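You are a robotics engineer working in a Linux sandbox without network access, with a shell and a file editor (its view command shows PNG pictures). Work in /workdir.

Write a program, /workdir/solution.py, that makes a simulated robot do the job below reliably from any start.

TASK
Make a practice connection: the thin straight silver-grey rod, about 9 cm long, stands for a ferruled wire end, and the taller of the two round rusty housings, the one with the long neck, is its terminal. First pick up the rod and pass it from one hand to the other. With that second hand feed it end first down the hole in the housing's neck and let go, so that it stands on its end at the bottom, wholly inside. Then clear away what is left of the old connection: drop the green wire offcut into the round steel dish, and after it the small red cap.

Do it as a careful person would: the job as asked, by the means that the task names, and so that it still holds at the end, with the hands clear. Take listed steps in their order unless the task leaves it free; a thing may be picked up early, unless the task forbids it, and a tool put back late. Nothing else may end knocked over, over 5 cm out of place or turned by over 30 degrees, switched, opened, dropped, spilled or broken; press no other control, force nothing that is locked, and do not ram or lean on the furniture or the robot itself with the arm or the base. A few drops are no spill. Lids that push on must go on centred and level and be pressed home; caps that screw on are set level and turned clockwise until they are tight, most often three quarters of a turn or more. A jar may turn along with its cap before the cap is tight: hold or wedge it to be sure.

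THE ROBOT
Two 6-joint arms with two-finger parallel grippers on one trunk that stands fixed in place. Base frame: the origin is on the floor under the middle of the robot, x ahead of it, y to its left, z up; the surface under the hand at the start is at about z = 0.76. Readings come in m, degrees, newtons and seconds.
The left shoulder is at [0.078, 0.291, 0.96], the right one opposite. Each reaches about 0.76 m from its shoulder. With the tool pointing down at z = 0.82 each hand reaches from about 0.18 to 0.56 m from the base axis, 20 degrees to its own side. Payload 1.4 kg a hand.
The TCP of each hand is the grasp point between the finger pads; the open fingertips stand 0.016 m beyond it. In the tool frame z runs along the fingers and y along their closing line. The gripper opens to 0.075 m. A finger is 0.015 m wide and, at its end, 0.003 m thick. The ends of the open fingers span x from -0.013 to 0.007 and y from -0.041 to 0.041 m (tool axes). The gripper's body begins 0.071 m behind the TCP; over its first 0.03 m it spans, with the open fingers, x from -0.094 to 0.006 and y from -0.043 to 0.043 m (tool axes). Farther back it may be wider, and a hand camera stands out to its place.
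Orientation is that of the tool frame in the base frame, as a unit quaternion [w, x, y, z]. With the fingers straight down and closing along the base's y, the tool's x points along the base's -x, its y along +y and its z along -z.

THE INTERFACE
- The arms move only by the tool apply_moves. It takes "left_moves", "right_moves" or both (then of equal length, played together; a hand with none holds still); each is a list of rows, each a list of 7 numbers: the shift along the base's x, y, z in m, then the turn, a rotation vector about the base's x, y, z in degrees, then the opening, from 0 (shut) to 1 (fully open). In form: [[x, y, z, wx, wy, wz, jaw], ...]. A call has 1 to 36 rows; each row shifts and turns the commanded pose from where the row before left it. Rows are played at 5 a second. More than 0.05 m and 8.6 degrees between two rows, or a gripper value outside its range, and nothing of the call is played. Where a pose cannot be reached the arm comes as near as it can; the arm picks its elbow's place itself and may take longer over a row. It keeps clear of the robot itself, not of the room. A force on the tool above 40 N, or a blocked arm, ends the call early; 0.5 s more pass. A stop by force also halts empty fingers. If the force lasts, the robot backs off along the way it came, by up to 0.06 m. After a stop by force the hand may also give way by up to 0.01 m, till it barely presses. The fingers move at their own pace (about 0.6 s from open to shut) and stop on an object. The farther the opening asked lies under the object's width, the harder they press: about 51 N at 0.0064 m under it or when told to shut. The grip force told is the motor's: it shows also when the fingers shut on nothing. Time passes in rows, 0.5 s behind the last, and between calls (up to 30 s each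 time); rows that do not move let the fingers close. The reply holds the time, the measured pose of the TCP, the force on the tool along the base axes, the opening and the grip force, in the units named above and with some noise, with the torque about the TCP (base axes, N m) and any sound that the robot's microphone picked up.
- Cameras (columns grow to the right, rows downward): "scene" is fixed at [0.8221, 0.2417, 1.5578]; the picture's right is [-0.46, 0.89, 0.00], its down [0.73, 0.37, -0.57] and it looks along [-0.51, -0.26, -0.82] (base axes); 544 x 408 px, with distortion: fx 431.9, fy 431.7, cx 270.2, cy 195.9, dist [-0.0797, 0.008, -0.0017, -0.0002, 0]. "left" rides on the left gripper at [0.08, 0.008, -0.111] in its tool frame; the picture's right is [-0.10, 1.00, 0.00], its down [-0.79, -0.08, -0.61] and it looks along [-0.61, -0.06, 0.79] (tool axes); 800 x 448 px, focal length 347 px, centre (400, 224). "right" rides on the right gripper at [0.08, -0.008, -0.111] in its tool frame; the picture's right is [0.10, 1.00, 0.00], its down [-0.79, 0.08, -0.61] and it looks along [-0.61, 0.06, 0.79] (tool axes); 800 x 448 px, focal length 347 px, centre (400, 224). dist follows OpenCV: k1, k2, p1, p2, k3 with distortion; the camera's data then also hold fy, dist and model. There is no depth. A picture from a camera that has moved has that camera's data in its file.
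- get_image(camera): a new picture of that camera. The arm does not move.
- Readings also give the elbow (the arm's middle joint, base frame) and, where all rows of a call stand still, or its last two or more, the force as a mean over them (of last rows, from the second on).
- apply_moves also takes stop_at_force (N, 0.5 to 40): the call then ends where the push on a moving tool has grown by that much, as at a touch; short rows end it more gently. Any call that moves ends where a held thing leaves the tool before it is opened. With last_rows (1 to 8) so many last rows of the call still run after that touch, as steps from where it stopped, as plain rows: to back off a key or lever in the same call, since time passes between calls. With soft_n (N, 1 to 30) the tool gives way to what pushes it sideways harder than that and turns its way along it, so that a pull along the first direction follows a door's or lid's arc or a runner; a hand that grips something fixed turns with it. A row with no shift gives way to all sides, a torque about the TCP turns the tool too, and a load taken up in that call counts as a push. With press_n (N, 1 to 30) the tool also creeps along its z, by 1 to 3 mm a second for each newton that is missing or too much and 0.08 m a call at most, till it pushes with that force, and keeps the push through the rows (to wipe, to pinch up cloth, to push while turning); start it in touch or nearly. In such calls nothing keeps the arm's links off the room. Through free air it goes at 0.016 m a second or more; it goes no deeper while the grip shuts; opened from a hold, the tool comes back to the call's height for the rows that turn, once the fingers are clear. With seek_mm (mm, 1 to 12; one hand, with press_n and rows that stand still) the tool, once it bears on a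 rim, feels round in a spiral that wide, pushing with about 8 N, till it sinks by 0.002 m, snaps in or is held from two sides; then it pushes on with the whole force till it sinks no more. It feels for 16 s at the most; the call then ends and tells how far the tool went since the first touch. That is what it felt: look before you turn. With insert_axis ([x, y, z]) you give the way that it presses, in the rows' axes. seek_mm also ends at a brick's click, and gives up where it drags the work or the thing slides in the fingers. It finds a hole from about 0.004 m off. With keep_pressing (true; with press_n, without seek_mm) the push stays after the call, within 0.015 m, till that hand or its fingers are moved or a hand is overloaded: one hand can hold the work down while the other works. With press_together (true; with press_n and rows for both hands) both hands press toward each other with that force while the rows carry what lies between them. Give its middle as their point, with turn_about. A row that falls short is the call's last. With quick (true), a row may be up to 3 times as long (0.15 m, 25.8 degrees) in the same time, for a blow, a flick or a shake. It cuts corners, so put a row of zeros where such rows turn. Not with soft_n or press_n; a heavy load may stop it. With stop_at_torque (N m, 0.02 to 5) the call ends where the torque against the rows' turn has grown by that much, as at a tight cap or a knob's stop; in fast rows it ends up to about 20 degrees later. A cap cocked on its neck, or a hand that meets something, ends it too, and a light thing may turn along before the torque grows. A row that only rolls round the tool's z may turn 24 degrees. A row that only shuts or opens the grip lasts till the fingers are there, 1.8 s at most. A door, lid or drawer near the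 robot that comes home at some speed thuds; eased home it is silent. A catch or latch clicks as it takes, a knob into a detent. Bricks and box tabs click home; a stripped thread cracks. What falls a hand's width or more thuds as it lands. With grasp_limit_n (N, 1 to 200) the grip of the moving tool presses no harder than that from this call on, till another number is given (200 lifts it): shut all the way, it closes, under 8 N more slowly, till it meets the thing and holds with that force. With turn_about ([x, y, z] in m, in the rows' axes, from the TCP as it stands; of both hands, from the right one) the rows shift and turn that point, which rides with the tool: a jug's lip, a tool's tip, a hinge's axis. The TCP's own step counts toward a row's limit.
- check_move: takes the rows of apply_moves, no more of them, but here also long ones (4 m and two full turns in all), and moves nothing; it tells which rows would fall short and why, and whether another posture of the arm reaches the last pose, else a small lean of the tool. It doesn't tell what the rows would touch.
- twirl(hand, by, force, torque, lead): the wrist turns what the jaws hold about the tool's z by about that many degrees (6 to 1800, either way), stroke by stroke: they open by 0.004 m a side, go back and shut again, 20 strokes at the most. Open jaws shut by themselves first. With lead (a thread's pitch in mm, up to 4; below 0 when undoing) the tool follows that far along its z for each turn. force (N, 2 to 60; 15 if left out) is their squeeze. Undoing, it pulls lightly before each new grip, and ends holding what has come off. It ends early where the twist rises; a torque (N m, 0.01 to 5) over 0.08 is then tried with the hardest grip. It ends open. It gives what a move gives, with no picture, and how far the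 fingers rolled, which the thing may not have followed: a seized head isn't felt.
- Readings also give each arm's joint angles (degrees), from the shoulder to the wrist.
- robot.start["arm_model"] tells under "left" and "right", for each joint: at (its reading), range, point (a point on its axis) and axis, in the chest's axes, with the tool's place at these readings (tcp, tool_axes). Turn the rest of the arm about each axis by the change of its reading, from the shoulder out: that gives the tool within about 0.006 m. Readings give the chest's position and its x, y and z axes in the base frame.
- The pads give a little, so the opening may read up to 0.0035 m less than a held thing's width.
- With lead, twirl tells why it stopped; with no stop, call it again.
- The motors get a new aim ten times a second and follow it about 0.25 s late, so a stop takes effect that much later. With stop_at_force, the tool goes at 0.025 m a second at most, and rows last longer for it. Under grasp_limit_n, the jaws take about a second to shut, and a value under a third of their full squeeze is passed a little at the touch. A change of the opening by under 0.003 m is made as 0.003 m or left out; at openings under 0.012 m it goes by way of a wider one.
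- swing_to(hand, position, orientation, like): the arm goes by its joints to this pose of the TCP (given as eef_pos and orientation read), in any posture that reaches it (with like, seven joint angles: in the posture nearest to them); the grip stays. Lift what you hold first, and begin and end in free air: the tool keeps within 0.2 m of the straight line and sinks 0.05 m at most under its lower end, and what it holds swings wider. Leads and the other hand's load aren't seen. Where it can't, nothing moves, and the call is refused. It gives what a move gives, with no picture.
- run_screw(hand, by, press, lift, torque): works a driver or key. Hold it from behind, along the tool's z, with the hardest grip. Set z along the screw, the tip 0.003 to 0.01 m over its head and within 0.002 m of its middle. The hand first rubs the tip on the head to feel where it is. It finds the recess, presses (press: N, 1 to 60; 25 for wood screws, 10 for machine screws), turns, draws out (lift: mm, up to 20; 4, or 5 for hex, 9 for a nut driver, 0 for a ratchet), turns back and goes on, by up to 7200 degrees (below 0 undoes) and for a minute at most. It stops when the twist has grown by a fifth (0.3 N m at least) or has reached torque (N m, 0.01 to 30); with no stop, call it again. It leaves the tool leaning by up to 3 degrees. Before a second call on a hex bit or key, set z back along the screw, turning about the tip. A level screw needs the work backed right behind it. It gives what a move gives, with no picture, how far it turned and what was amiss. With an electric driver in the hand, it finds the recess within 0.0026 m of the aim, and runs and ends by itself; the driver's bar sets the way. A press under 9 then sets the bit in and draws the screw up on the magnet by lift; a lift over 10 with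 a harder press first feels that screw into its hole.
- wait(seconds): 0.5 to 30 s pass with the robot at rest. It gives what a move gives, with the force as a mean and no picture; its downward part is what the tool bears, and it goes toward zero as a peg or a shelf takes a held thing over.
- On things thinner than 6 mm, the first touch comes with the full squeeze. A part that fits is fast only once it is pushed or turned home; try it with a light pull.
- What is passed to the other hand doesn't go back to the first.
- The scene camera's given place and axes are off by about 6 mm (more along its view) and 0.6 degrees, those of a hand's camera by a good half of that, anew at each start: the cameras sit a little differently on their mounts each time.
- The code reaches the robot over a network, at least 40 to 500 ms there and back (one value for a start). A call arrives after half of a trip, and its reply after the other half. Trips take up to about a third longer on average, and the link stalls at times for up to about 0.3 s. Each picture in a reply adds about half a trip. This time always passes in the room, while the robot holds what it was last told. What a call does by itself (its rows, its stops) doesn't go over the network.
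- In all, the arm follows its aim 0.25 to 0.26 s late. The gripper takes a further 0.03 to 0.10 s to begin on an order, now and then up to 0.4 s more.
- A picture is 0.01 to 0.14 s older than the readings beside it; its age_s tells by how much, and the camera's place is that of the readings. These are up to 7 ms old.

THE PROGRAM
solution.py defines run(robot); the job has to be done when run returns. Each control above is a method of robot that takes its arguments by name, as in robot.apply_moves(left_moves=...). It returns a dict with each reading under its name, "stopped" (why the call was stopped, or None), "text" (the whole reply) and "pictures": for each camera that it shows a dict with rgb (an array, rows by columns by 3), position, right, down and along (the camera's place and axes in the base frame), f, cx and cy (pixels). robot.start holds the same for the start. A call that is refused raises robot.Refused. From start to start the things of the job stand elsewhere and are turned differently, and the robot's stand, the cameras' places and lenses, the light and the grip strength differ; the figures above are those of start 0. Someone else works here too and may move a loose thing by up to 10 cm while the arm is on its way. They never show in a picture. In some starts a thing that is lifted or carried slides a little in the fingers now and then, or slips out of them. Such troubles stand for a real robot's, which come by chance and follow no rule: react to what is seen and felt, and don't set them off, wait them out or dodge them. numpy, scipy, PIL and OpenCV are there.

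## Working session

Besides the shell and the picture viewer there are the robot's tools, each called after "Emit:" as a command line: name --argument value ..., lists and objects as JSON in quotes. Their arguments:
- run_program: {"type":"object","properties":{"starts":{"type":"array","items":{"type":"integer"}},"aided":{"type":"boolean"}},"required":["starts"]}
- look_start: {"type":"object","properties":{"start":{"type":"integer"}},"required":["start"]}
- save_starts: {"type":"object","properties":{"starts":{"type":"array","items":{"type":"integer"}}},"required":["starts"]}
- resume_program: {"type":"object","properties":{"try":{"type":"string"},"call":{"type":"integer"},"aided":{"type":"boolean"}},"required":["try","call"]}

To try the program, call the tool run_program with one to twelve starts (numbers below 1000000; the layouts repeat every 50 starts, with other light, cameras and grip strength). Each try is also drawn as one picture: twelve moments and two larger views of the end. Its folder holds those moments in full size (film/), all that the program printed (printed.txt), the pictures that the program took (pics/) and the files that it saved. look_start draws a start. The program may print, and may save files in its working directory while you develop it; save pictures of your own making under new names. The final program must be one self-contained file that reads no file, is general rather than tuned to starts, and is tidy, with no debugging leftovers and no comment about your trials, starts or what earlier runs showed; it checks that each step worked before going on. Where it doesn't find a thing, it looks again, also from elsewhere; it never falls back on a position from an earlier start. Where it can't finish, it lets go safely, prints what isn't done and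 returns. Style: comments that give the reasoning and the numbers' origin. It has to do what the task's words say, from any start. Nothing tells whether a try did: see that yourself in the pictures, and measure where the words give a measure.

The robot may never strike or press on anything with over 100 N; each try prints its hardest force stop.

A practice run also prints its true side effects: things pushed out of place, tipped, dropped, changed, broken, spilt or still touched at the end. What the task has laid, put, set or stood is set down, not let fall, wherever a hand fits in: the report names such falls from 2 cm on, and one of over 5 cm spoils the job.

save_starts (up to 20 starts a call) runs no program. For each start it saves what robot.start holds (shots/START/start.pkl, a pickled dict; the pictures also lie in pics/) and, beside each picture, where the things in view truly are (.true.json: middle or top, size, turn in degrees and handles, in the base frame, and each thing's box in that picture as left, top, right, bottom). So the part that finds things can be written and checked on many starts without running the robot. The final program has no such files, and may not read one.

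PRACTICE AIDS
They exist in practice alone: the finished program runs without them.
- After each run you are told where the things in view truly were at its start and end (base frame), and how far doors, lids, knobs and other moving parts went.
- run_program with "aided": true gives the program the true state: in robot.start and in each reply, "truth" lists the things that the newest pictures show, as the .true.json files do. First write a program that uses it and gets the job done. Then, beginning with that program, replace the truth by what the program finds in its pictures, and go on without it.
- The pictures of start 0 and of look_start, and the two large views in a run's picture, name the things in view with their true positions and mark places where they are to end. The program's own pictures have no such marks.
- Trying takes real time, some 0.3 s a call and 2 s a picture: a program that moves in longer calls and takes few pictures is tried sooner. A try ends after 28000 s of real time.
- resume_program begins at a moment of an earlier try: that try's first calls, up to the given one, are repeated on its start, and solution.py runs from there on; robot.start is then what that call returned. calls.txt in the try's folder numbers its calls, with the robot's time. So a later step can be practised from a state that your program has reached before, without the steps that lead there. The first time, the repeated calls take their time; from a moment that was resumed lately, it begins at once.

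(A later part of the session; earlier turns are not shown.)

Emit:
run_program --starts '[40,41,42,43,44,45,46,47,48,49]' --aided false

```text
start 40: the program ran to its end; ended at 315 s after 157 calls; force stops 0; side effects: none; picture: runs/020_start40/film.png
truly, at the start (base frame, m): welding rod stub middle [0.423, -0.097, 0.762], turned -27.0 degrees; green wire offcut middle [0.617, 0.167, 0.762], turned 38.0 degrees; steel parts dish middle [0.428, 0.092, 0.781], turned 99.0 degrees; red thread cap middle [0.393, -0.029, 0.768], turned -27.0 degrees; nut middle [0.425, 0.112, 0.778], turned 99.0 degrees; nut middle [0.454, 0.056, 0.778], turned 99.0 degrees; slatted gate leaf middle [0.414, -0.691, 1.186], turned to 0.0 degrees (shut 0.0, open 170.0); lattice gate middle [0.527, -0.636, 1.183], turned to 0.0 degrees (shut 32.0, open -35.0); tall bearing housing middle [0.61, 0.0, 0.819], turned -90.0 degrees
truly, at the end (base frame, m): tall housing bush top [0.61, 0.0, 0.76], turned -115.0 degrees; green wire offcut middle [0.43, 0.072, 0.776], turned 107.0 degrees; steel parts dish middle [0.428, 0.092, 0.781], turned 99.0 degrees; red thread cap middle [0.463, 0.112, 0.782], turned 63.0 degrees; nut middle [0.425, 0.112, 0.778], turned 99.0 degrees; nut middle [0.454, 0.056, 0.778], turned 99.0 degrees; slatted gate leaf middle [0.414, -0.691, 1.186], turned to 0.0 degrees (shut 0.0, open 170.0); lattice gate middle [0.527, -0.636, 1.183], turned to 0.0 degrees (shut 32.0, open -35.0)
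truly, parts that move: slatted gate leaf turns from 0 (shut) to 170 (open) degrees: 0 at the start, 0 to 0 on the way, 0 at the end; lattice gate turns from 32 (shut) to -35 (open) degrees: 0 at the start, 0 to 0 on the way, 0 at the end
Done.

start 41: the program ran to its end; ended at 316 s after 163 calls; force stops 0; side effects: none; picture: runs/020_start41/film.png
truly, at the start (base frame, m): welding rod stub middle [0.51, 0.065, 0.762], turned 98.0 degrees; green wire offcut middle [0.598, 0.287, 0.762], turned 73.0 degrees; steel parts dish middle [0.407, 0.181, 0.781], turned -1.0 degrees; red thread cap middle [0.381, 0.067, 0.768], turned 144.0 degrees; nut middle [0.367, 0.162, 0.778], turned -1.0 degrees; nut middle [0.427, 0.18, 0.778], turned -1.0 degrees; tall bearing housing middle [0.61, 0.05, 0.819], turned -90.0 degrees
truly, at the end (base frame, m): tall housing bush top [0.61, 0.05, 0.76], turned -115.0 degrees; green wire offcut middle [0.41, 0.19, 0.776], turned 119.0 degrees; steel parts dish middle [0.407, 0.181, 0.781], turned -1.0 degrees; red thread cap middle [0.407, 0.153, 0.782], turned -124.0 degrees; nut middle [0.367, 0.162, 0.778], turned -1.0 degrees; nut middle [0.427, 0.18, 0.778], turned -1.0 degrees; slatted gate leaf middle [0.414, -0.641, 1.186], turned to 0.0 degrees (shut 0.0, open 170.0); lattice gate middle [0.526, -0.586, 1.183], turned to 0.0 degrees (shut 32.0, open -35.0)
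truly, parts that move: slatted gate leaf turns from 0 (shut) to 170 (open) degrees: 0 at the start, 0 to 0 on the way, 0 at the end; lattice gate turns from 32 (shut) to -35 (open) degrees: 0 at the start, 0 to 0 on the way, 0 at the end
Done.

start 42: the program ran to its end; ended at 339 s after 158 calls; force stops 0; side effects: none; picture: runs/020_start42/film.png
truly, at the start (base frame, m): welding rod stub middle [0.512, -0.121, 0.762], turned 112.0 degrees; green wire offcut middle [0.453, 0.261, 0.762], turned 90.0 degrees; steel parts dish middle [0.4, 0.15, 0.781], turned -90.0 degrees; red thread cap middle [0.417, 0.037, 0.768], turned -104.0 degrees; nut middle [0.38, 0.19, 0.778], turned -90.0 degrees; nut middle [0.4, 0.13, 0.778], turned -90.0 degrees; slatted gate leaf middle [0.364, -0.641, 1.186], turned to 0.0 degrees (shut 0.0, open 170.0); lattice gate middle [0.476, -0.586, 1.183], turned to 0.0 degrees (shut 32.0, open -35.0); tall bearing housing middle [0.56, 0.05, 0.819], turned -90.0 degrees; swarf crumb middle [0.615, -0.459, 0.762], turned 10.0 degrees; swarf crumb middle [0.605, -0.51, 0.762], turned 60.0 degrees; rusty wire offcut middle [0.611, -0.485, 0.761], turned -112.0 degrees; steel wire offcut middle [0.646, -0.473, 0.761], turned -167.0 degrees; rusty wire offcut middle [0.651, -0.447, 0.761], turned 168.0 degrees
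truly, at the end (base frame, m): tall housing bush top [0.56, 0.05, 0.76], turned -115.0 degrees; green wire offcut middle [0.397, 0.138, 0.776], turned 81.0 degrees; steel parts dish middle [0.4, 0.15, 0.781], turned -90.0 degrees; red thread cap middle [0.419, 0.18, 0.782], turned -153.0 degrees; nut middle [0.38, 0.19, 0.778], turned -90.0 degrees; nut middle [0.4, 0.13, 0.778], turned -90.0 degrees; slatted gate leaf middle [0.364, -0.641, 1.186], turned to 0.0 degrees (shut 0.0, open 170.0); lattice gate middle [0.476, -0.586, 1.183], turned to 0.0 degrees (shut 32.0, open -35.0)
truly, parts that move: slatted gate leaf turns from 0 (shut) to 170 (open) degrees: 0 at the start, 0 to 0 on the way, 0 at the end; lattice gate turns from 32 (shut) to -35 (open) degrees: 0 at the start, 0 to 0 on the way, 0 at the end
Done.

start 43: the program ran to its end; ended at 286 s after 162 calls; force stops 0; side effects: none; picture: runs/020_start43/film.png
truly, at the start (base frame, m): welding rod stub middle [0.39, -0.227, 0.762], turned 1.0 degrees; green wire offcut middle [0.568, 0.215, 0.762], turned -123.0 degrees; steel parts dish middle [0.337, 0.129, 0.781], turned 30.0 degrees; red thread cap middle [0.393, -0.072, 0.768], turned -172.0 degrees; nut middle [0.312, 0.092, 0.778], turned 30.0 degrees; nut middle [0.354, 0.139, 0.778], turned 30.0 degrees; slatted gate leaf middle [0.364, -0.691, 1.186], turned to 0.0 degrees (shut 0.0, open 170.0); tall bearing housing middle [0.56, 0.0, 0.819], turned -90.0 degrees; lattice gate middle [0.476, -0.636, 1.183], turned to 0.0 degrees (shut 32.0, open -35.0); swarf crumb middle [0.615, -0.509, 0.762], turned 10.0 degrees; rusty wire offcut middle [0.611, -0.535, 0.761], turned -112.0 degrees; swarf crumb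 middle [0.605, -0.56, 0.762], turned 60.0 degrees; rusty wire offcut middle [0.628, -0.564, 0.761], turned -134.0 degrees; steel wire offcut middle [0.646, -0.523, 0.761], turned -167.0 degrees
truly, at the end (base frame, m): tall housing bush top [0.56, 0.0, 0.76], turned -115.0 degrees; green wire offcut middle [0.35, 0.137, 0.776], turned -131.0 degrees; steel parts dish middle [0.337, 0.129, 0.781], turned 30.0 degrees; red thread cap middle [0.308, 0.132, 0.782], turned -154.0 degrees; nut middle [0.354, 0.139, 0.778], turned 30.0 degrees; nut middle [0.312, 0.092, 0.778], turned 30.0 degrees; short bearing housing middle [0.605, 0.411, 0.794], turned -43.0 degrees; lattice gate middle [0.476, -0.636, 1.183], turned to 0.0 degrees (shut 32.0, open -35.0); slatted gate leaf middle [0.364, -0.691, 1.186], turned to 0.0 degrees (shut 0.0, open 170.0); yellow cold chisel middle [0.621, -0.185, 0.771], turned 62.0 degrees
truly, parts that move: slatted gate leaf turns from 0 (shut) to 170 (open) degrees: 0 at the start, 0 to 0 on the way, 0 at the end; lattice gate turns from 32 (shut) to -35 (open) degrees: 0 at the start, 0 to 0 on the way, 0 at the end
Done.

start 44: the program ran to its end; ended at 334 s after 157 calls; force stops 0; side effects: none; picture: runs/020_start44/film.png
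truly, at the start (base frame, m): welding rod stub middle [0.495, -0.245, 0.762], turned 171.0 degrees; green wire offcut middle [0.537, 0.14, 0.762], turned 119.0 degrees; steel parts dish middle [0.353, 0.077, 0.781], turned -53.0 degrees; red thread cap middle [0.408, -0.105, 0.768], turned -71.0 degrees; nut middle [0.313, 0.097, 0.778], turned -53.0 degrees; nut middle [0.365, 0.061, 0.778], turned -53.0 degrees; slatted gate leaf middle [0.364, -0.741, 1.186], turned to 0.0 degrees (shut 0.0, open 170.0); lattice gate middle [0.476, -0.686, 1.183], turned to 0.0 degrees (shut 32.0, open -35.0); tall bearing housing middle [0.56, -0.05, 0.819], turned -90.0 degrees; swarf crumb middle [0.615, -0.559, 0.762], turned 10.0 degrees
truly, at the end (base frame, m): tall housing bush top [0.56, -0.05, 0.76], turned -115.0 degrees; green wire offcut middle [0.366, 0.067, 0.776], turned 139.0 degrees; steel parts dish middle [0.353, 0.077, 0.781], turned -53.0 degrees; red thread cap middle [0.345, 0.114, 0.782], turned -16.0 degrees; nut middle [0.313, 0.097, 0.778], turned -53.0 degrees; nut middle [0.365, 0.061, 0.778], turned -53.0 degrees; short bearing housing middle [0.605, 0.361, 0.794], turned -43.0 degrees; yellow cold chisel middle [0.621, -0.235, 0.771], turned 62.0 degrees; lattice gate middle [0.476, -0.686, 1.183], turned to 0.0 degrees (shut 32.0, open -35.0)
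truly, parts that move: slatted gate leaf turns from 0 (shut) to 170 (open) degrees: 0 at the start, 0 to 0 on the way, 0 at the end; lattice gate turns from 32 (shut) to -35 (open) degrees: 0 at the start, 0 to 0 on the way, 0 at the end
Done.

start 45: the program ran to its end; ended at 308 s after 162 calls; force stops 0; side effects: none; picture: runs/020_start45/film.png
truly, at the start (base frame, m): welding rod stub middle [0.36, -0.091, 0.762], turned 25.0 degrees; green wire offcut middle [0.502, 0.141, 0.762], turned -145.0 degrees; steel parts dish middle [0.351, 0.062, 0.781], turned 154.0 degrees; red thread cap middle [0.406, -0.168, 0.768], turned -92.0 degrees; nut middle [0.333, 0.071, 0.778], turned 154.0 degrees; nut middle [0.396, 0.062, 0.778], turned 154.0 degrees; tall bearing housing middle [0.56, -0.05, 0.819], turned -90.0 degrees; yellow cold chisel middle [0.621, -0.235, 0.771], turned 62.0 degrees
truly, at the end (base frame, m): tall housing bush top [0.56, -0.05, 0.76], turned -115.0 degrees; green wire offcut middle [0.346, 0.072, 0.776], turned -37.0 degrees; steel parts dish middle [0.351, 0.062, 0.781], turned 154.0 degrees; red thread cap middle [0.362, 0.028, 0.782], turned -33.0 degrees; nut middle [0.333, 0.071, 0.778], turned 154.0 degrees; nut middle [0.396, 0.062, 0.778], turned 154.0 degrees; short bearing housing middle [0.605, 0.361, 0.794], turned -43.0 degrees; yellow cold chisel middle [0.621, -0.235, 0.771], turned 62.0 degrees; lattice gate middle [0.476, -0.686, 1.183], turned to 0.0 degrees (shut 32.0, open -35.0)
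truly, parts that move: lattice gate turns from 32 (shut) to -35 (open) degrees: 0 at the start, 0 to 0 on the way, 0 at the end
Done.

start 46: the program ran to its end; ended at 299 s after 165 calls; force stops 0; side effects: none; picture: runs/020_start46/film.png
truly, at the start (base frame, m): welding rod stub middle [0.554, -0.2, 0.762], turned 141.0 degrees; tall housing bush top [0.61, 0.05, 0.76], turned -115.0 degrees; green wire offcut middle [0.622, 0.204, 0.762], turned -62.0 degrees; steel parts dish middle [0.412, 0.163, 0.781], turned 168.0 degrees; red thread cap middle [0.356, 0.007, 0.768], turned -2.0 degrees; nut middle [0.392, 0.167, 0.778], turned 168.0 degrees; nut middle [0.455, 0.174, 0.778], turned 168.0 degrees; slatted gate leaf middle [0.414, -0.641, 1.186], turned to 0.0 degrees (shut 0.0, open 170.0); lattice gate middle [0.526, -0.586, 1.183], turned to 0.0 degrees (shut 32.0, open -35.0); tall bearing housing middle [0.61, 0.05, 0.819], turned -90.0 degrees; swarf crumb middle [0.655, -0.51, 0.762], turned 60.0 degrees; rusty wire offcut middle [0.661, -0.485, 0.761], turned -112.0 degrees
truly, at the end (base frame, m): tall housing bush top [0.61, 0.05, 0.76], turned -115.0 degrees; green wire offcut middle [0.44, 0.159, 0.776], turned 175.0 degrees; steel parts dish middle [0.412, 0.163, 0.781], turned 168.0 degrees; red thread cap middle [0.388, 0.125, 0.782], turned 81.0 degrees; nut middle [0.392, 0.167, 0.778], turned 168.0 degrees; nut middle [0.455, 0.174, 0.778], turned 168.0 degrees; slatted gate leaf middle [0.414, -0.641, 1.186], turned to 0.0 degrees (shut 0.0, open 170.0); lattice gate middle [0.526, -0.586, 1.183], turned to 0.0 degrees (shut 32.0, open -35.0)
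truly, parts that move: slatted gate leaf turns from 0 (shut) to 170 (open) degrees: 0 at the start, 0 to 0 on the way, 0 at the end; lattice gate turns from 32 (shut) to -35 (open) degrees: 0 at the start, 0 to 0 on the way, 0 at the end
Done.

start 47: the program ran to its end; ended at 457 s after 208 calls; force stops 0; side effects: none; picture: runs/020_start47/film.png
truly, at the start (base frame, m): welding rod stub middle [0.432, -0.156, 0.762], turned -132.0 degrees; green wire offcut middle [0.635, 0.267, 0.762], turned -177.0 degrees; steel parts dish middle [0.408, 0.172, 0.781], turned 5.0 degrees; red thread cap middle [0.443, 0.03, 0.768], turned 140.0 degrees; nut middle [0.37, 0.149, 0.778], turned 5.0 degrees; nut middle [0.428, 0.174, 0.778], turned 5.0 degrees; slatted gate leaf middle [0.414, -0.641, 1.186], turned to 0.0 degrees (shut 0.0, open 170.0); lattice gate middle [0.527, -0.586, 1.183], turned to 0.0 degrees (shut 32.0, open -35.0); tall bearing housing middle [0.61, 0.05, 0.819], turned -90.0 degrees; rusty wire offcut middle [0.661, -0.485, 0.761], turned -112.0 degrees; swarf crumb middle [0.665, -0.459, 0.762], turned 10.0 degrees
truly, at the end (base frame, m): welding rod stub middle [0.599, 0.049, 0.802], turned -147.0 degrees; green wire offcut middle [0.389, 0.156, 0.776], turned 42.0 degrees; steel parts dish middle [0.408, 0.172, 0.781], turned 5.0 degrees; red thread cap middle [0.399, 0.207, 0.782], turned 140.0 degrees; nut middle [0.37, 0.149, 0.778], turned 5.0 degrees; nut middle [0.428, 0.174, 0.778], turned 5.0 degrees; slatted gate leaf middle [0.414, -0.641, 1.186], turned to 0.0 degrees (shut 0.0, open 170.0); lattice gate middle [0.527, -0.586, 1.183], turned to 0.0 degrees (shut 32.0, open -35.0)
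truly, parts that move: slatted gate leaf turns from 0 (shut) to 170 (open) degrees: 0 at the start, 0 to 0 on the way, 0 at the end; lattice gate turns from 32 (shut) to -35 (open) degrees: 0 at the start, 0 to 0 on the way, 0 at the end
The rod went down the hole and is nowhere outside, but does not show inside.
Done.

start 48: the program ran to its end; ended at 325 s after 165 calls; force stops 0; side effects: none; picture: runs/020_start48/film.png
truly, at the start (base frame, m): welding rod stub middle [0.431, 0.028, 0.762], turned -52.0 degrees; tall housing bush top [0.56, 0.05, 0.76], turned -115.0 degrees; green wire offcut middle [0.561, 0.175, 0.762], turned -80.0 degrees; steel parts dish middle [0.4, 0.15, 0.781], turned -90.0 degrees; red thread cap middle [0.355, 0.044, 0.768], turned -100.0 degrees; nut middle [0.38, 0.19, 0.778], turned -90.0 degrees; nut middle [0.4, 0.13, 0.778], turned -90.0 degrees; tall bearing housing middle [0.56, 0.05, 0.819], turned -90.0 degrees; yellow cold chisel middle [0.621, -0.135, 0.771], turned 62.0 degrees; short bearing housing middle [0.605, 0.461, 0.794], turned -43.0 degrees
truly, at the end (base frame, m): tall housing bush top [0.56, 0.05, 0.76], turned -115.0 degrees; green wire offcut middle [0.38, 0.179, 0.776], turned -24.0 degrees; steel parts dish middle [0.4, 0.15, 0.781], turned -90.0 degrees; red thread cap middle [0.416, 0.166, 0.782], turned -41.0 degrees; nut middle [0.38, 0.19, 0.778], turned -90.0 degrees; nut middle [0.4, 0.13, 0.778], turned -90.0 degrees; slatted gate leaf middle [0.364, -0.641, 1.186], turned to 0.0 degrees (shut 0.0, open 170.0); lattice gate middle [0.476, -0.586, 1.183], turned to 0.0 degrees (shut 32.0, open -35.0); short bearing housing middle [0.605, 0.461, 0.794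], turned -43.0 degrees; swarf crumb middle [0.615, -0.459, 0.762], turned 10.0 degrees
truly, parts that move: slatted gate leaf turns from 0 (shut) to 170 (open) degrees: 0 at the start, 0 to 0 on the way, 0 at the end; lattice gate turns from 32 (shut) to -35 (open) degrees: 0 at the start, 0 to 0 on the way, 0 at the end
Setback: the right arm stopped: a pose was out of its reach.
Done.

start 49: the program ran to its end; ended at 339 s after 159 calls; force stops 0; side effects: none; picture: runs/020_start49/film.png
truly, at the start (base frame, m): welding rod stub middle [0.432, -0.152, 0.762], turned 54.0 degrees; green wire offcut middle [0.489, 0.193, 0.762], turned -8.0 degrees; steel parts dish middle [0.377, 0.082, 0.781], turned -91.0 degrees; red thread cap middle [0.444, -0.059, 0.768], turned 162.0 degrees; nut middle [0.357, 0.122, 0.778], turned -91.0 degrees; nut middle [0.377, 0.062, 0.778], turned -91.0 degrees; slatted gate leaf middle [0.414, -0.741, 1.186], turned to 0.0 degrees (shut 0.0, open 170.0); lattice gate middle [0.526, -0.686, 1.183], turned to 0.0 degrees (shut 32.0, open -35.0); tall bearing housing middle [0.61, -0.05, 0.819], turned -90.0 degrees
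truly, at the end (base frame, m): green wire offcut middle [0.38, 0.098, 0.776], turned -89.0 degrees; steel parts dish middle [0.377, 0.082, 0.781], turned -91.0 degrees; red thread cap middle [0.401, 0.05, 0.782], turned -92.0 degrees; nut middle [0.357, 0.122, 0.778], turned -91.0 degrees; nut middle [0.377, 0.062, 0.778], turned -91.0 degrees; short bearing housing middle [0.655, 0.361, 0.794], turned -43.0 degrees
truly, parts that move: slatted gate leaf turns from 0 (shut) to 170 (open) degrees: 0 at the start, 0 to 0 on the way, 0 at the end; lattice gate turns from 32 (shut) to -35 (open) degrees: 0 at the start, 0 to 0 on the way, 0 at the end
Done.
```

```bash
cd /workdir; ls runs | tail -15; ls runs/020_start47 runs/020_start47/pics | head -120; cmp solution.py dev/final_v1.py && echo same
```

```text
018_start935
019_start0
019_start12
019_start26
019_start31
020_start40
020_start41
020_start42
020_start43
020_start44
020_start45
020_start46
020_start47
020_start48
020_start49
runs/020_start47:
calls.txt
film
film.png
pics
printed.txt
solution.py

runs/020_start47/pics:
000_left.json
000_left.png
000_right.json
000_right.png
000_scene.json
000_scene.png
005_scene.json
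005_scene.png
008_left.json
008_left.png
012_left.json
012_left.png
016_left.json
016_left.png
020_left.json
020_left.png
024_left.json
024_left.png
029_right.json
029_right.png
033_right.json
033_right.png
037_right.json
037_right.png
041_right.json
041_right.png
045_right.json
045_right.png
050_scene.json
050_scene.png
055_right.json
055_right.png
060_right.json
060_right.png
072_left.json
072_left.png
075_right.json
075_right.png
077_left.json
077_left.png
082_left.json
082_left.png
096_right.json
096_right.png
099_left.json
099_left.png
101_right.json
101_right.png
107_left.json
107_left.png
118_left.json
118_left.png
121_left.json
121_left.png
126_left.json
126_left.png
132_right.json
132_right.png
137_right.json
137_right.png
142_right.json
142_right.png
144_scene.json
144_scene.png
147_left.json
147_left.png
150_left.json
150_left.png
154_left.json
154_left.png
157_left.json
157_left.png
160_left.json
160_left.png
165_right.json
165_right.png
168_right.json
168_right.png
172_right.json
172_right.png
175_right.json
175_right.png
178_right.json
178_right.png
182_scene.json
182_scene.png
186_left.json
186_left.png
191_left.json
191_left.png
200_left.json
200_left.png
204_left.json
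204_left.png
211_left.json
211_left.png
215_scene.json
215_scene.png
219_left.json
219_left.png
223_left.json
223_left.png
232_left.json
232_left.png
235_left.json
235_left.png
242_left.json
242_left.png
same
```

```bash
cd /workdir; for s in 40 41 42 43 44 45 46 47 48 49; do echo "=== $s"; cat runs/020_start$s/printed.txt | head -20; done
```

```text
=== 40
Done.
=== 41
Done.
=== 42
Done.
=== 43
Done.
=== 44
Done.
=== 45
Done.
=== 46
Done.
=== 47
The rod went down the hole and is nowhere outside, but does not show inside.
Done.
=== 48
Setback: the right arm stopped: a pose was out of its reach.
Done.
=== 49
Done.
```

View /workdir/runs/020_start47/film.png

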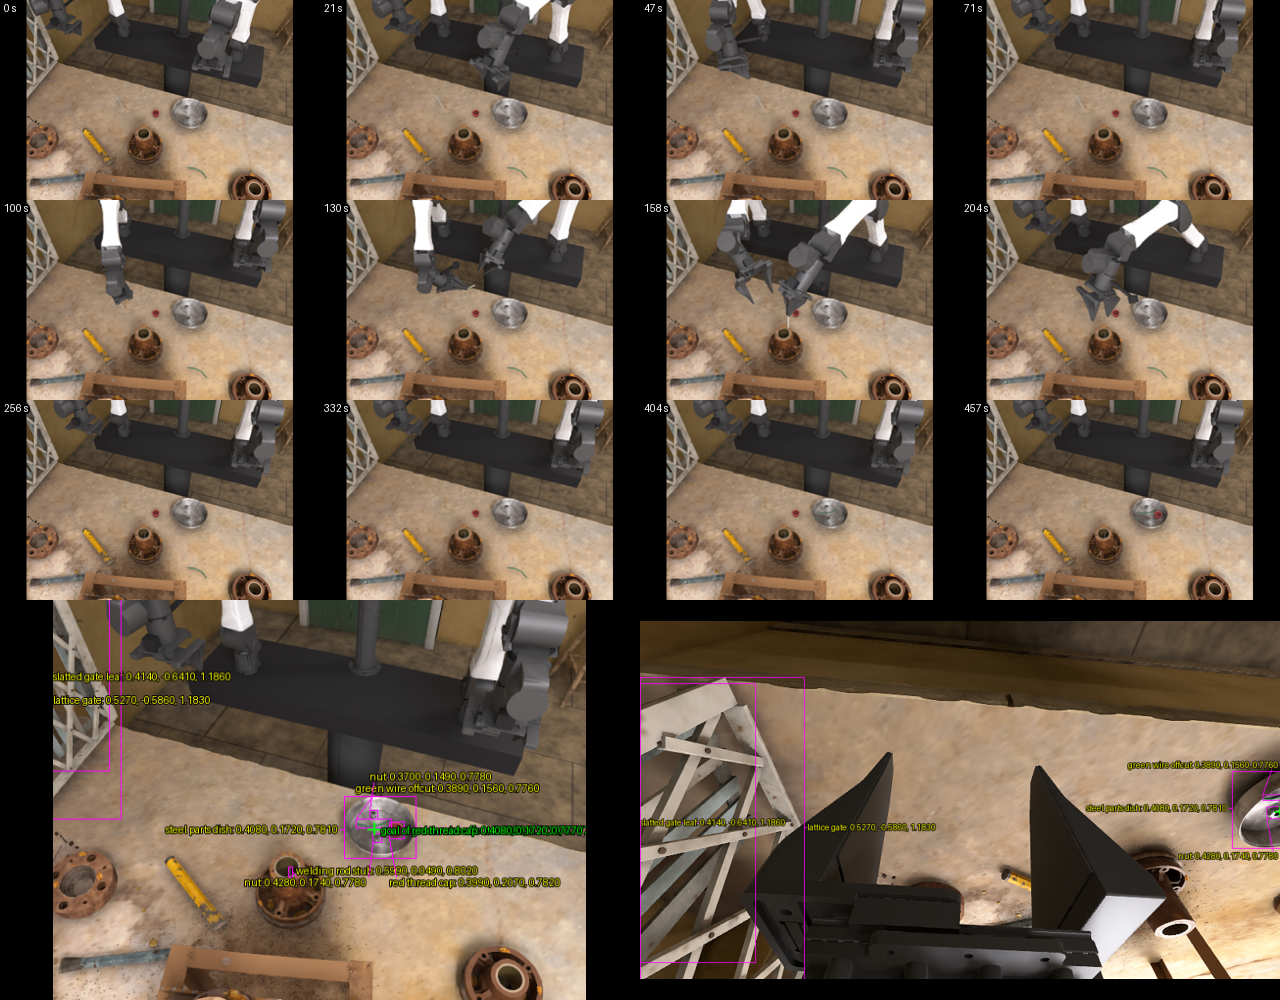

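```bash
cd /workdir; cat runs/020_start47/calls.txt | sed -n 115,190p; grep -n "def " solution.py | sed -n 1,200p
```

```text
115 255.8 s apply_moves
116 256.0 s get_image
117 260.5 s apply_moves
118 261.8 s wait
119 262.0 s get_image
120 267.0 s apply_moves
121 268.2 s wait
122 268.5 s get_image
123 273.6 s apply_moves
124 274.8 s wait
125 275.0 s get_image
126 278.5 s apply_moves
127 279.7 s wait
128 279.9 s get_image
129 286.3 s apply_moves
130 287.6 s wait
131 287.8 s get_image
132 294.6 s apply_moves
133 297.5 s apply_moves
134 298.7 s wait
135 298.9 s get_image
136 304.0 s apply_moves
137 305.3 s wait
138 305.5 s get_image
139 310.6 s apply_moves
140 311.9 s wait
141 312.1 s get_image
142 315.6 s apply_moves
143 316.9 s wait
144 317.1 s get_image
145 323.5 s apply_moves
146 324.7 s wait
147 324.9 s get_image
148 331.7 s apply_moves
149 339.3 s wait
150 339.5 s get_image
151 341.7 s apply_moves
152 347.1 s apply_moves
153 348.3 s wait
154 348.5 s get_image
155 350.4 s apply_moves
156 357.8 s apply_moves
157 359.0 s wait
158 359.2 s get_image
159 361.2 s apply_moves
160 362.1 s apply_moves
161 363.1 s apply_moves
162 365.2 s apply_moves
163 367.9 s apply_moves
164 369.9 s apply_moves
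165 373.5 s apply_moves
166 374.8 s wait
167 375.0 s get_image
168 382.9 s apply_moves
169 384.1 s wait
170 384.3 s get_image
171 386.9 s apply_moves
172 388.1 s apply_moves
173 390.0 s apply_moves
174 391.4 s apply_moves
175 395.0 s apply_moves
176 396.2 s wait
177 396.5 s get_image
178 399.4 s wait
179 404.5 s apply_moves
180 404.7 s get_image
181 406.9 s apply_moves
182 411.7 s apply_moves
183 412.9 s wait
184 413.1 s get_image
185 414.9 s apply_moves
186 417.8 s apply_moves
187 419.0 s wait
188 419.2 s get_image
189 421.4 s apply_moves
190 422.3 s apply_moves
27:def unit(v):
31:def turn(vector):
36:def turn_between(a, b):
41:def make_pose(axes, place):
49:def turns_about(axis, angles):
53:def pose_with(axes, point, place):
58:def shifted(pose, shift):
62:def to_base(pose, points):
69:def to_local(pose, points):
73:def tool_axes(heading, tilt, side=0.0):
82:def degrees(first, last, step):
86:def grid(*ranges):
99:    def __init__(self, name, start):
122:    def chain(self, q):
138:    def solve(self, pose):
143:        def dot(a, b):
169:    def reach(self, pose):
173:    def forearm(self, poses):
182:    def weight_torques(self, q):
194:    def __init__(self, arm, q, tool, commanded):
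207:def blur(image, sigma):
211:def blur_within(image, mask, sigma):
218:    def __init__(self, box, z, step, frame=np.eye(4)):
223:    def place(self, cells):
229:def around(point, reach):
236:    def __init__(self, camera, picture, reading=None, gap=None):
251:    def project(self, points):
259:    def rays(self, pixels):
267:    def on_level(self, pixels, z):
271:    def sample(self, image, points):
276:    def shows(self, points):
279:    def without(self, bodies):
288:    def coarseness(self, points):
293:    def colours(self, sigma=0.0):
303:    def learn_bench_colour(self):
313:    def bare_bench(self):
352:    def __init__(self, arms):
364:    def add(self, view):
375:    def calibrate(self):
386:    def register(self, view):
399:    def joint_errors(self, hand, reading):
407:    def _set_arms(self):
414:    def _place(self, view):
434:    def _cover(self, view, points=None):
440:    def _partners(self, view, others, count):
444:        def worth(other):
450:    def _texture(self, view, patch):
457:    def _match(self, view, other, patch, own, theirs, radius):
479:    def _hit(view, rays):
488:    def _adjust(self, scale, rounds):
523:def peak_of(score):
547:def find_fingertips(views):
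572:def ring(image, patch, radius):
579:def rises(image, patch, inner, outer, contrast):
584:def share_of(votes, quorum=1.0):
589:def rectified(view, patch):
596:def best_place(score, patch, least):
601:def find_mouth(views, box=WORK_AREA):
617:def find_dish(views, box=WORK_AREA):
631:def without_specks(image):
635:def blobs(mask, patch):
642:def find_nuts(view, dish):
649:def find_cap(view, box=WORK_AREA, floor=BENCH_Z, least=0.022):
665:def span_of(points):
669:def find_wire(view, box=WORK_AREA, floor=BENCH_Z, least=0.06):
688:def steel_ridge(colours, gap):
711:def hand_bodies(tool, gap):
720:def find_rod(view, box=WORK_AREA, floor=BENCH_Z, least=0.078):
728:    def strip(middle, angle, half_length, half_width):
774:def propped_up(view, points, other_view, other_points):
786:def find_held_rod(view, before, tool, tool_before, expected):
806:    def ridges(pose):
825:def steel_in_bore(view, mouth):
842:def find_clutter(views):
865:def straight_path(start, goal, step):
881:    def __init__(self, robot):
892:    def _read_pose(self, hand):
897:    def reading(self, hand):
901:    def tool(self, hand):
907:    def rest(self, seconds):
910:    def picture(self, camera):
919:    def look(self, camera):
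924:    def _play(self, hand, poses, **options):
948:    def _find_command(self, hand):
958:    def follow(self, hand, path):
978:    def line(self, hand, goal, step=0.015):
981:    def settle(self, hand, goal, tolerance=0.001, tries=5):
989:    def grip(self, hand, opening, force=200):
993:    def gap(self, hand):
996:    def joint_path(self, hand, start, goal, detour=np.zeros(6)):
1007:    def swing(self, hand, goal):
1010:    def parking(self, hand):
1015:    def tour(self, hand):
1027:    def calibrate(self):
1047:def hand_balls(opening):
1066:def as_balls(points, radius):
1070:def lowest(poses, balls):
1077:    def __init__(self, views):
1094:    def before_stand(self, x, y):
1098:    def refresh(self, view):
1107:    def sees_mouth(self, view):
1112:    def sees_dish(self, view):
1117:    def tubes(self):
1128:    def bodies(self):
1134:    def whole_rod(self, points):
1141:    def distance(self, points, others=()):
1164:    def clearance(self, poses, balls, others=()):
1191:def other_hand(hand):
1195:def crowding(gap, least, wanted):
1200:def cheapest(cost, more):
1213:def rod_frame(end, far_end):
1219:def rod_in_second_hand(angle):
1225:def longer_end_last(rods):
1231:def from_above(sights):
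1235:def down_the_bore(sights):
1240:def cost_for_passing(rods):
1246:def cost_for_feeding(rods):
1257:def cost_for_carrying(things):
1268:    def __init__(self, rig, room):
1273:    def balls(self, hand):
1276:    def as_obstacle(self, hand):
1284:    def strain(self, hand, poses):
1293:    def access(self, hand, place):
1299:    def free_air(self, poses, balls, others=()):
1303:    def room_cost(self, poses, balls, least, wanted):
1307:    def leeway(self, hand, poses):
1314:    def route(self, hand, goal):
1344:    def vantage(self, hand, target, sight_cost, nearest, like, tried):
1366:        def room_to_look(i):
1377:    def grasp(self, hand, kind, points, grip_cost):
1405:    def meeting(self, giver, wanted):
1429:        def room_for_both(indices):
1439:    def _passing_strain(self, hand, poses):
1444:    def _apart(pose, poses):
1452:    def taking(self, taker, wanted):
1463:    def insertion(self, hand, rod):
1490:    def lowering(self, hand, places, rolls, opening, avoid):
1519:def nearest_on(points, spot):
1526:    def __init__(self, robot):
1537:    def travel(self, hand, goal):
1550:    def park(self, hand):
1554:    def rise(self, hand, height=HOVER):
1557:    def holder(self):
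1560:    def grips(self, hand):
1564:    def release(self, hand, opening):
1568:    def views_of(self, hand, target, sight_cost=from_above, nearest=0.21, like=None):
1581:    def views_of_bench(self):
1591:    def search(self, kind, views, box=WORK_AREA):
1605:    def locate(self, kind):
1609:    def inspect(self, hand, pose):
1635:    def pick(self, kind, points, hands, grip_cost):
1641:        def best_grasp(points, hands):
1690:    def lower(self, hand, places, rolls, avoid=()):
1699:    def let_go(self, hand, pose, opening):
1705:    def set_down(self, hand):
1716:    def prepare(self):
1721:    def hand_over(self, giver):
1754:    def feed(self, hand):
1758:        def poses():
1792:    def rod_shows_in_bore(self):
1803:    def connect(self):
1823:    def in_dish(self, kind, hand):
1834:    def clear_away(self, kind):
1862:    def withdraw(self):
1869:    def recover(self):
1878:    def persist(self, step, tries=12):
1891:def run(robot):
```

```bash
cd /workdir; sed -n 1,25p solution.py; sed -n 820,841p solution.py; sed -n 1750,1902p solution.py
```

```text
"""Pass a rod from hand to hand, stand it in the tall housing, and clear two scraps away."""
from collections import namedtuple
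from copy import copy

import cv2
import numpy as np
from scipy.optimize import least_squares
from scipy.spatial.transform import Rotation

# Lengths are metres and angles radians, unless a name or comment says otherwise.
DEG = np.pi / 180
UP = np.array([0.0, 0.0, 1.0])
HANDS = ("left", "right")
# The bench's top and near edge, and the front of the robot's own pole and crossbeam.
BENCH_Z, BENCH_EDGE, BODY_X = 0.76, 0.25, 0.12
# The part of the bench that is mapped: x from, x to, y from, y to.
BENCH = (0.20, 0.80, -0.50, 0.50)
MAX_OPENING, FOREARM_RADIUS = 0.075, 0.045


class Setback(Exception):
    """A step went wrong, and may be tried again."""


# ---------------------------------------------------------------- geometry
    if gathered[last] < 10 or lengths[last] > ROD_LENGTH or not in_view:
        return None
    return np.linspace(tip - ROD_LENGTH * ways[best, 0], tip, 17)


def steel_in_bore(view, mouth):
    """Whether something as thin as the rod stands out in the bore.

    Where it is lit it shows best in blue, against the olive wall; in shade it is a dark line.
    """
    patch = Patch(around(mouth, 0.03), MOUTH_Z, 0.0005)
    colours = blur(view.sample(view.rgb.astype(np.float32), patch.points), 1.2) + 10
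    bore = np.linalg.norm(patch.points - mouth, axis=-1) < HOLE_RADIUS - 0.002
    wider_than_rod = cv2.getStructuringElement(cv2.MORPH_ELLIPSE, (15, 15))
    lighter = cv2.morphologyEx(np.log(colours[..., 2]), cv2.MORPH_TOPHAT, wider_than_rod)
    # With the bush blacked out, a sliver of the dark bottom beside it is no line.
    darker = cv2.morphologyEx(np.log(colours.mean(-1)) * bore, cv2.MORPH_BLACKHAT, wider_than_rod)
    inner = cv2.erode(bore.astype(np.uint8), None, iterations=4) > 0
    # Grain and the wall's stains stay under a contrast of three to two.
    return max(lighter[bore].max(), darker[inner].max()) > 0.45


        tool = rig.tool(giver)
        rig.line(giver, shifted(tool, -0.05 * tool[:3, 2]), step=0.008)
        self.park(giver)

    def feed(self, hand):
        rig, plan, room = self.rig, self.plan, self.room
        self.entered = False

        def poses():
            cost, above, deep = plan.insertion(hand, plan.load[hand][:, :3])
            if not np.isfinite(cost):
                self.set_down(hand)
                raise Setback("the rod sat badly for feeding")
            return above, deep

        known = room.mouth
        if not room.sees_mouth(self.inspect(hand, poses()[0])):
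            for view in self.views_of(other_hand(hand), known, nearest=0.28):
                if room.sees_mouth(view):
                    break
        if np.linalg.norm(room.mouth - known) > 0.01:
            raise Setback("the housing has been moved")
        above, deep = poses()
        self.park(other_hand(hand))
        rig.line(hand, above)
        rig.settle(hand, above, tolerance=0.003, tries=2)
        try:
            # From half way down, the hand's own camera sees the whole mouth with the rod in it.
            path = straight_path(above, deep, 0.006)
            rig.follow(hand, path[:len(path) // 2])
            view, known = rig.look(hand), room.mouth
            if not (room.sees_mouth(view) and steel_in_bore(view, room.mouth)):
                raise Setback("the rod is not seen to enter the hole")
            self.entered = True
            deep = shifted(deep, room.mouth - known)
            rig.line(hand, shifted(deep, 0.012 * UP), step=0.006)
            rig.settle(hand, shifted(deep, 0.012 * UP), tolerance=0.002, tries=2)
            rig.line(hand, deep, step=0.003)
            self.release(hand, RELEASE_OPENING)
        finally:
            rig.line(hand, above, step=0.008)

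    def rod_shows_in_bore(self):
        """Look down the hole from several sides, for the rod hides under the nearer wall."""
        room = self.room
        for hand in sorted(HANDS, key=lambda hand: hand != self.second):
            self.park(other_hand(hand))
            self.rig.grip(hand, MAX_OPENING)
            for view in self.views_of(hand, room.mouth, down_the_bore, nearest=0.18):
                if room.sees_mouth(view) and steel_in_bore(view, room.mouth):
                    return True
        return False

    def connect(self):
        if self.holder() is None and not self.entered:
            points = self.locate(ROD)
            # It may have slipped out right over the hole.
            if points is None and self.second and self.rod_shows_in_bore():
                return
            if self.second:
                self.pick(ROD, points, {self.second: 0}, cost_for_feeding)
            else:
                self.pick(ROD, points, dict.fromkeys(HANDS, 0), cost_for_passing)
        if self.second is None:
            self.hand_over(self.holder())
        if self.holder() is not None:
            self.feed(self.second)
        if not self.rod_shows_in_bore():
            if self.locate(ROD) is not None:
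                self.entered = False
                raise Setback("the rod lies outside the housing")
            print("The rod went down the hole and is nowhere outside, but does not show inside.")

    def in_dish(self, kind, hand):
        self.park(other_hand(hand))
        self.rig.grip(hand, MAX_OPENING)
        for view in self.views_of(hand, self.room.dish, nearest=0.25):
            self.room.sees_dish(view)
            points = kind.find(view, around(self.room.dish, 0.09), DISH_FLOOR_Z, kind.least_seen)
            if points is not None:
                self.scraps = points
                return np.linalg.norm((points - self.room.dish)[:, :2], axis=1).max() < DISH_RADIUS
        return False

    def clear_away(self, kind):
        room, hand = self.room, self.holder()
        if hand is None:
            points = self.locate(kind)
            hands = {hand: self.plan.access(hand, room.dish) for hand in HANDS}
            # It may have slipped out right over the dish, where it is hard to see from afar.
            if points is None or np.linalg.norm((points.mean(0) - room.dish)[:2]) < DISH_RADIUS:
                if self.in_dish(kind, min(hands, key=hands.get)):
                    return
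            hand = self.pick(kind, points, hands, cost_for_carrying)
        for view in self.views_of(hand, room.dish, nearest=0.25):
            if room.sees_dish(view):
                break
        else:
            raise Setback("the dish is no longer where it was seen")
        known = room.dish
        x, y = grid(np.arange(-0.03, 0.031, 0.01), np.arange(-0.03, 0.031, 0.01))
        places = np.column_stack([x + known[0], y + known[1], 0 * x + DISH_FLOOR_Z + 0.01])
        contents = np.vstack([find_nuts(view, known), self.scraps])
        pose, opening = self.lower(hand, places, degrees(-120, 120, 15), contents)
        if not room.sees_dish(self.rig.look(hand)):
            room.sees_dish(self.rig.look("scene"))
        if np.linalg.norm(room.dish - known) > 0.01:
            raise Setback("the dish has been moved")
        self.let_go(hand, pose, opening)
        if not self.in_dish(kind, hand):
            raise Setback(f"the {kind.name} is not in the dish")

    def withdraw(self):
        """Put down what is still held, and get both hands clear."""
        if self.holder() is not None:
            self.set_down(self.holder())
        for hand in HANDS:
            self.park(hand)

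    def recover(self):
        """Let things come to rest, see what the hands still hold, and lift them off the bench."""
        self.rig.rest(1.5)
        for hand in HANDS if self.plan else ():
            if not self.grips(hand):
                self.plan.load[hand] = NOTHING
            if lowest(self.rig.tool(hand), self.plan.balls(hand)) < BENCH_Z + 0.025:
                self.rise(hand)

    def persist(self, step, tries=12):
        """Whether a step got done; each takes up from the state that the last try left."""
        for _ in range(tries):
            try:
                self.recover()
                step()
                return True
            # A picture that shows next to nothing can also upset a fit.
            except (Setback, self.rig.robot.Refused, np.linalg.LinAlgError, cv2.error) as trouble:
                print(f"Setback: {trouble}.")
        return False


def run(robot):
    job = Job(robot)
    steps = {"finding the housing and the dish": job.prepare,
             "passing the rod and standing it in the housing": job.connect,
             "dropping the green wire into the dish": lambda: job.clear_away(WIRE),
             "dropping the red cap into the dish": lambda: job.clear_away(CAP)}
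    to_do = list(steps)
    while to_do and job.persist(steps[to_do[0]]):
        to_do.pop(0)
    if job.plan is not None and not job.persist(job.withdraw):
        to_do.append("getting the hands empty and clear")
    print("Not done: " + "; ".join(to_do) + "." if to_do else "Done.")
```

```bash
cd /workdir; cat runs/020_start47/pics/147_left.json; echo; ls runs/020_start47/film; ls shots | head -60; ls dev
```

```text
{"position": [0.3253, 0.2509, 1.0776], "right": [0.1448, 0.9879, 0.0554], "down": [0.6886, -0.1408, 0.7113], "along": [0.7105, -0.0648, -0.7007], "f": 347.2, "cx": 400.0, "cy": 224.0, "age_s": 0.024}
00_0s.png
01_21s.png
02_47s.png
03_71s.png
04_100s.png
05_130s.png
06_158s.png
07_204s.png
08_256s.png
09_332s.png
10_404s.png
11_457s.png
0
1
10
11
12
13
14
15
16
17
18
19
2
20
21
22
23
24
25
26
27
28
29
3
30
31
32
33
34
35
36
37
38
39
4
5
6
7
8
9
__pycache__
ba.py
build.sh
ed.py
err.py
exp2.py
exp3.py
fake.py
final_v1.py
fit.py
inject.py
inject2.py
inject3.py
kin.py
lag.py
lib.py
lst.py
mk_held.py
model.pkl
model.py
model2.py
mont.py
moves.py
parts
parts_ctx6
parts_pre_tidy
pnp0.py
poses.pkl
rec.py
rodtrack.py
show.py
t_bore.py
t_bore2.py
t_clutter.py
t_dish.py
t_dish2.py
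t_elb.py
t_false.py
t_far.py
t_find.py
t_grasp.py
t_grasps.py
t_held.py
t_held2.py
t_held3.py
t_held4.py
t_ins.py
t_meet.py
t_part.py
t_picks.py
t_repick.py
t_rod.py
t_route.py
t_self.py
t_stuck.py
txt.py
v_at.py
v_held.py
```

Emit:
save_starts --starts '[40,41,42,43,44,45,46,47,48,49]'

```text
shots/40: start.pkl, pics/000_scene.true.json, pics/000_right.true.json, pics/000_left.true.json
shots/41: start.pkl, pics/000_scene.true.json, pics/000_right.true.json, pics/000_left.true.json
shots/42: start.pkl, pics/000_scene.true.json, pics/000_right.true.json, pics/000_left.true.json
shots/43: start.pkl, pics/000_scene.true.json, pics/000_right.true.json, pics/000_left.true.json
shots/44: start.pkl, pics/000_scene.true.json, pics/000_right.true.json, pics/000_left.true.json
shots/45: start.pkl, pics/000_scene.true.json, pics/000_right.true.json, pics/000_left.true.json
shots/46: start.pkl, pics/000_scene.true.json, pics/000_right.true.json, pics/000_left.true.json
shots/47: start.pkl, pics/000_scene.true.json, pics/000_right.true.json, pics/000_left.true.json
shots/48: start.pkl, pics/000_scene.true.json, pics/000_right.true.json, pics/000_left.true.json
shots/49: start.pkl, pics/000_scene.true.json, pics/000_right.true.json, pics/000_left.true.json
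```

```bash
cd /workdir; grep -n "MOUTH_Z *[,=]\|HOLE_RADIUS *[,=]\|ROD_LENGTH *[,=]" solution.py | head; for s in 40 41 42 43 44 45 46 47 48 49; do echo "== $s: $(ls runs/020_start$s/pics/*.png | xargs -n1 basename | sed 's/.png//' | tr '\n' ' ')"; done
```

```text
535:ROD_LENGTH, ROD_RADIUS, WIRE_RADIUS = 0.085, 0.002, 0.0025
538:HOLE_RADIUS, NECK_RADIUS, FLANGE_RADIUS, MOUTH_Z = 0.0195, 0.032, 0.069, 0.878
606:    patch = Patch(box, MOUTH_Z, 0.0015)
830:    patch = Patch(around(mouth, 0.03), MOUTH_Z, 0.0005)
1119:        tubes = [[*self.mouth[:2], HOLE_RADIUS, NECK_RADIUS, MOUTH_Z],
1120:                 [*self.mouth[:2], HOLE_RADIUS, 0.05, 0.825],
1121:                 [*self.mouth[:2], HOLE_RADIUS, FLANGE_RADIUS, 0.803],
1222:    return np.array([0.0045, 0, 0.0155]) + np.outer(np.linspace(0, ROD_LENGTH, 17) - OVERLAP, way)
== 40: 000_left 000_right 000_scene 005_scene 008_left 012_left 016_left 020_left 024_left 029_right 033_right 037_right 041_right 045_right 050_scene 055_right 060_right 072_left 075_right 077_left 082_left 096_right 099_left 101_right 109_left 119_left 123_scene 127_left 132_left 142_left 146_left 154_left 157_scene 161_left 166_left 175_left 179_left 186_left 
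== 41: 000_left 000_right 000_scene 005_scene 008_left 012_left 016_left 020_left 024_left 029_right 033_right 037_right 041_right 045_right 050_scene 055_left 060_left 071_right 075_left 077_right 082_right 100_left 103_right 105_left 112_right 124_right 127_scene 131_left 136_left 146_left 149_left 157_left 161_scene 165_left 170_left 179_left 183_left 191_left 
== 42: 000_left 000_right 000_scene 005_scene 008_left 013_left 017_left 020_left 024_left 029_right 033_right 037_right 041_right 045_right 050_scene 055_right 060_right 075_left 078_right 081_left 085_left 098_right 101_left 103_right 109_left 119_left 122_scene 126_left 131_left 141_left 144_left 152_left 156_scene 160_left 164_left 176_left 179_left 187_left 
== 43: 000_left 000_right 000_scene 005_scene 008_left 012_left 016_left 019_left 023_left 028_right 032_right 036_right 039_right 043_right 048_scene 053_right 058_right 071_left 074_right 076_left 081_left 098_right 102_left 104_right 112_left 124_left 128_scene 132_left 137_left 147_left 150_left 159_left 162_scene 166_left 171_left 178_left 182_left 189_left 
== 44: 000_left 000_right 000_scene 005_scene 008_left 013_left 017_left 020_left 024_left 029_right 033_right 037_right 041_right 045_right 050_scene 055_right 060_right 072_left 075_right 077_left 082_left 095_right 098_left 100_right 108_left 118_left 122_scene 126_left 131_left 141_left 144_left 153_left 157_scene 161_right 165_right 175_right 179_right 186_right 
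== 45: 000_left 000_right 000_scene 005_scene 008_left 012_left 016_left 020_left 024_left 029_right 033_right 037_right 040_right 045_right 050_scene 055_right 060_right 074_left 077_right 079_left 084_left 102_right 106_left 108_right 114_left 125_left 129_scene 133_left 138_left 148_left 152_left 159_left 163_scene 167_right 171_right 181_right 185_right 192_right 
== 46: 000_left 000_right 000_scene 005_scene 008_left 012_left 016_left 019_left 023_left 028_right 032_right 036_right 039_right 043_right 048_scene 053_right 058_right 070_left 073_right 075_left 080_left 098_right 102_left 104_right 111_left 123_left 126_scene 130_left 135_left 145_left 148_left 157_left 161_scene 165_left 169_left 180_left 184_left 192_left 
== 47: 000_left 000_right 000_scene 005_scene 008_left 012_left 016_left 020_left 024_left 029_right 033_right 037_right 041_right 045_right 050_scene 055_right 060_right 072_left 075_right 077_left 082_left 096_right 099_left 101_right 107_left 118_left 121_left 126_left 132_right 137_right 142_right 144_scene 147_left 150_left 154_left 157_left 160_left 165_right 168_right 172_right 175_right 178_right 182_scene 186_left 191_left 200_left 204_left 211_left 215_scene 219_left 223_left 232_left 235_left 242_left 
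== 48: 000_left 000_right 000_scene 005_scene 008_left 012_left 016_left 019_left 024_left 029_right 033_right 037_right 040_right 045_right 050_scene 055_left 060_left 081_right 085_left 087_right 092_right 105_left 109_right 111_left 117_right 127_right 131_scene 135_left 140_left 148_left 151_left 159_left 162_scene 166_left 170_left 182_left 186_left 194_left 
== 49: 000_left 000_right 000_scene 005_scene 008_left 012_left 016_left 020_left 024_left 029_right 033_right 037_right 041_right 045_right 050_scene 055_right 060_right 072_left 075_right 077_left 083_left 095_right 099_left 101_right 108_left 120_left 123_scene 127_left 132_left 142_left 145_left 153_left 157_scene 161_right 166_right 176_right 179_right 180_scene 188_right 
```

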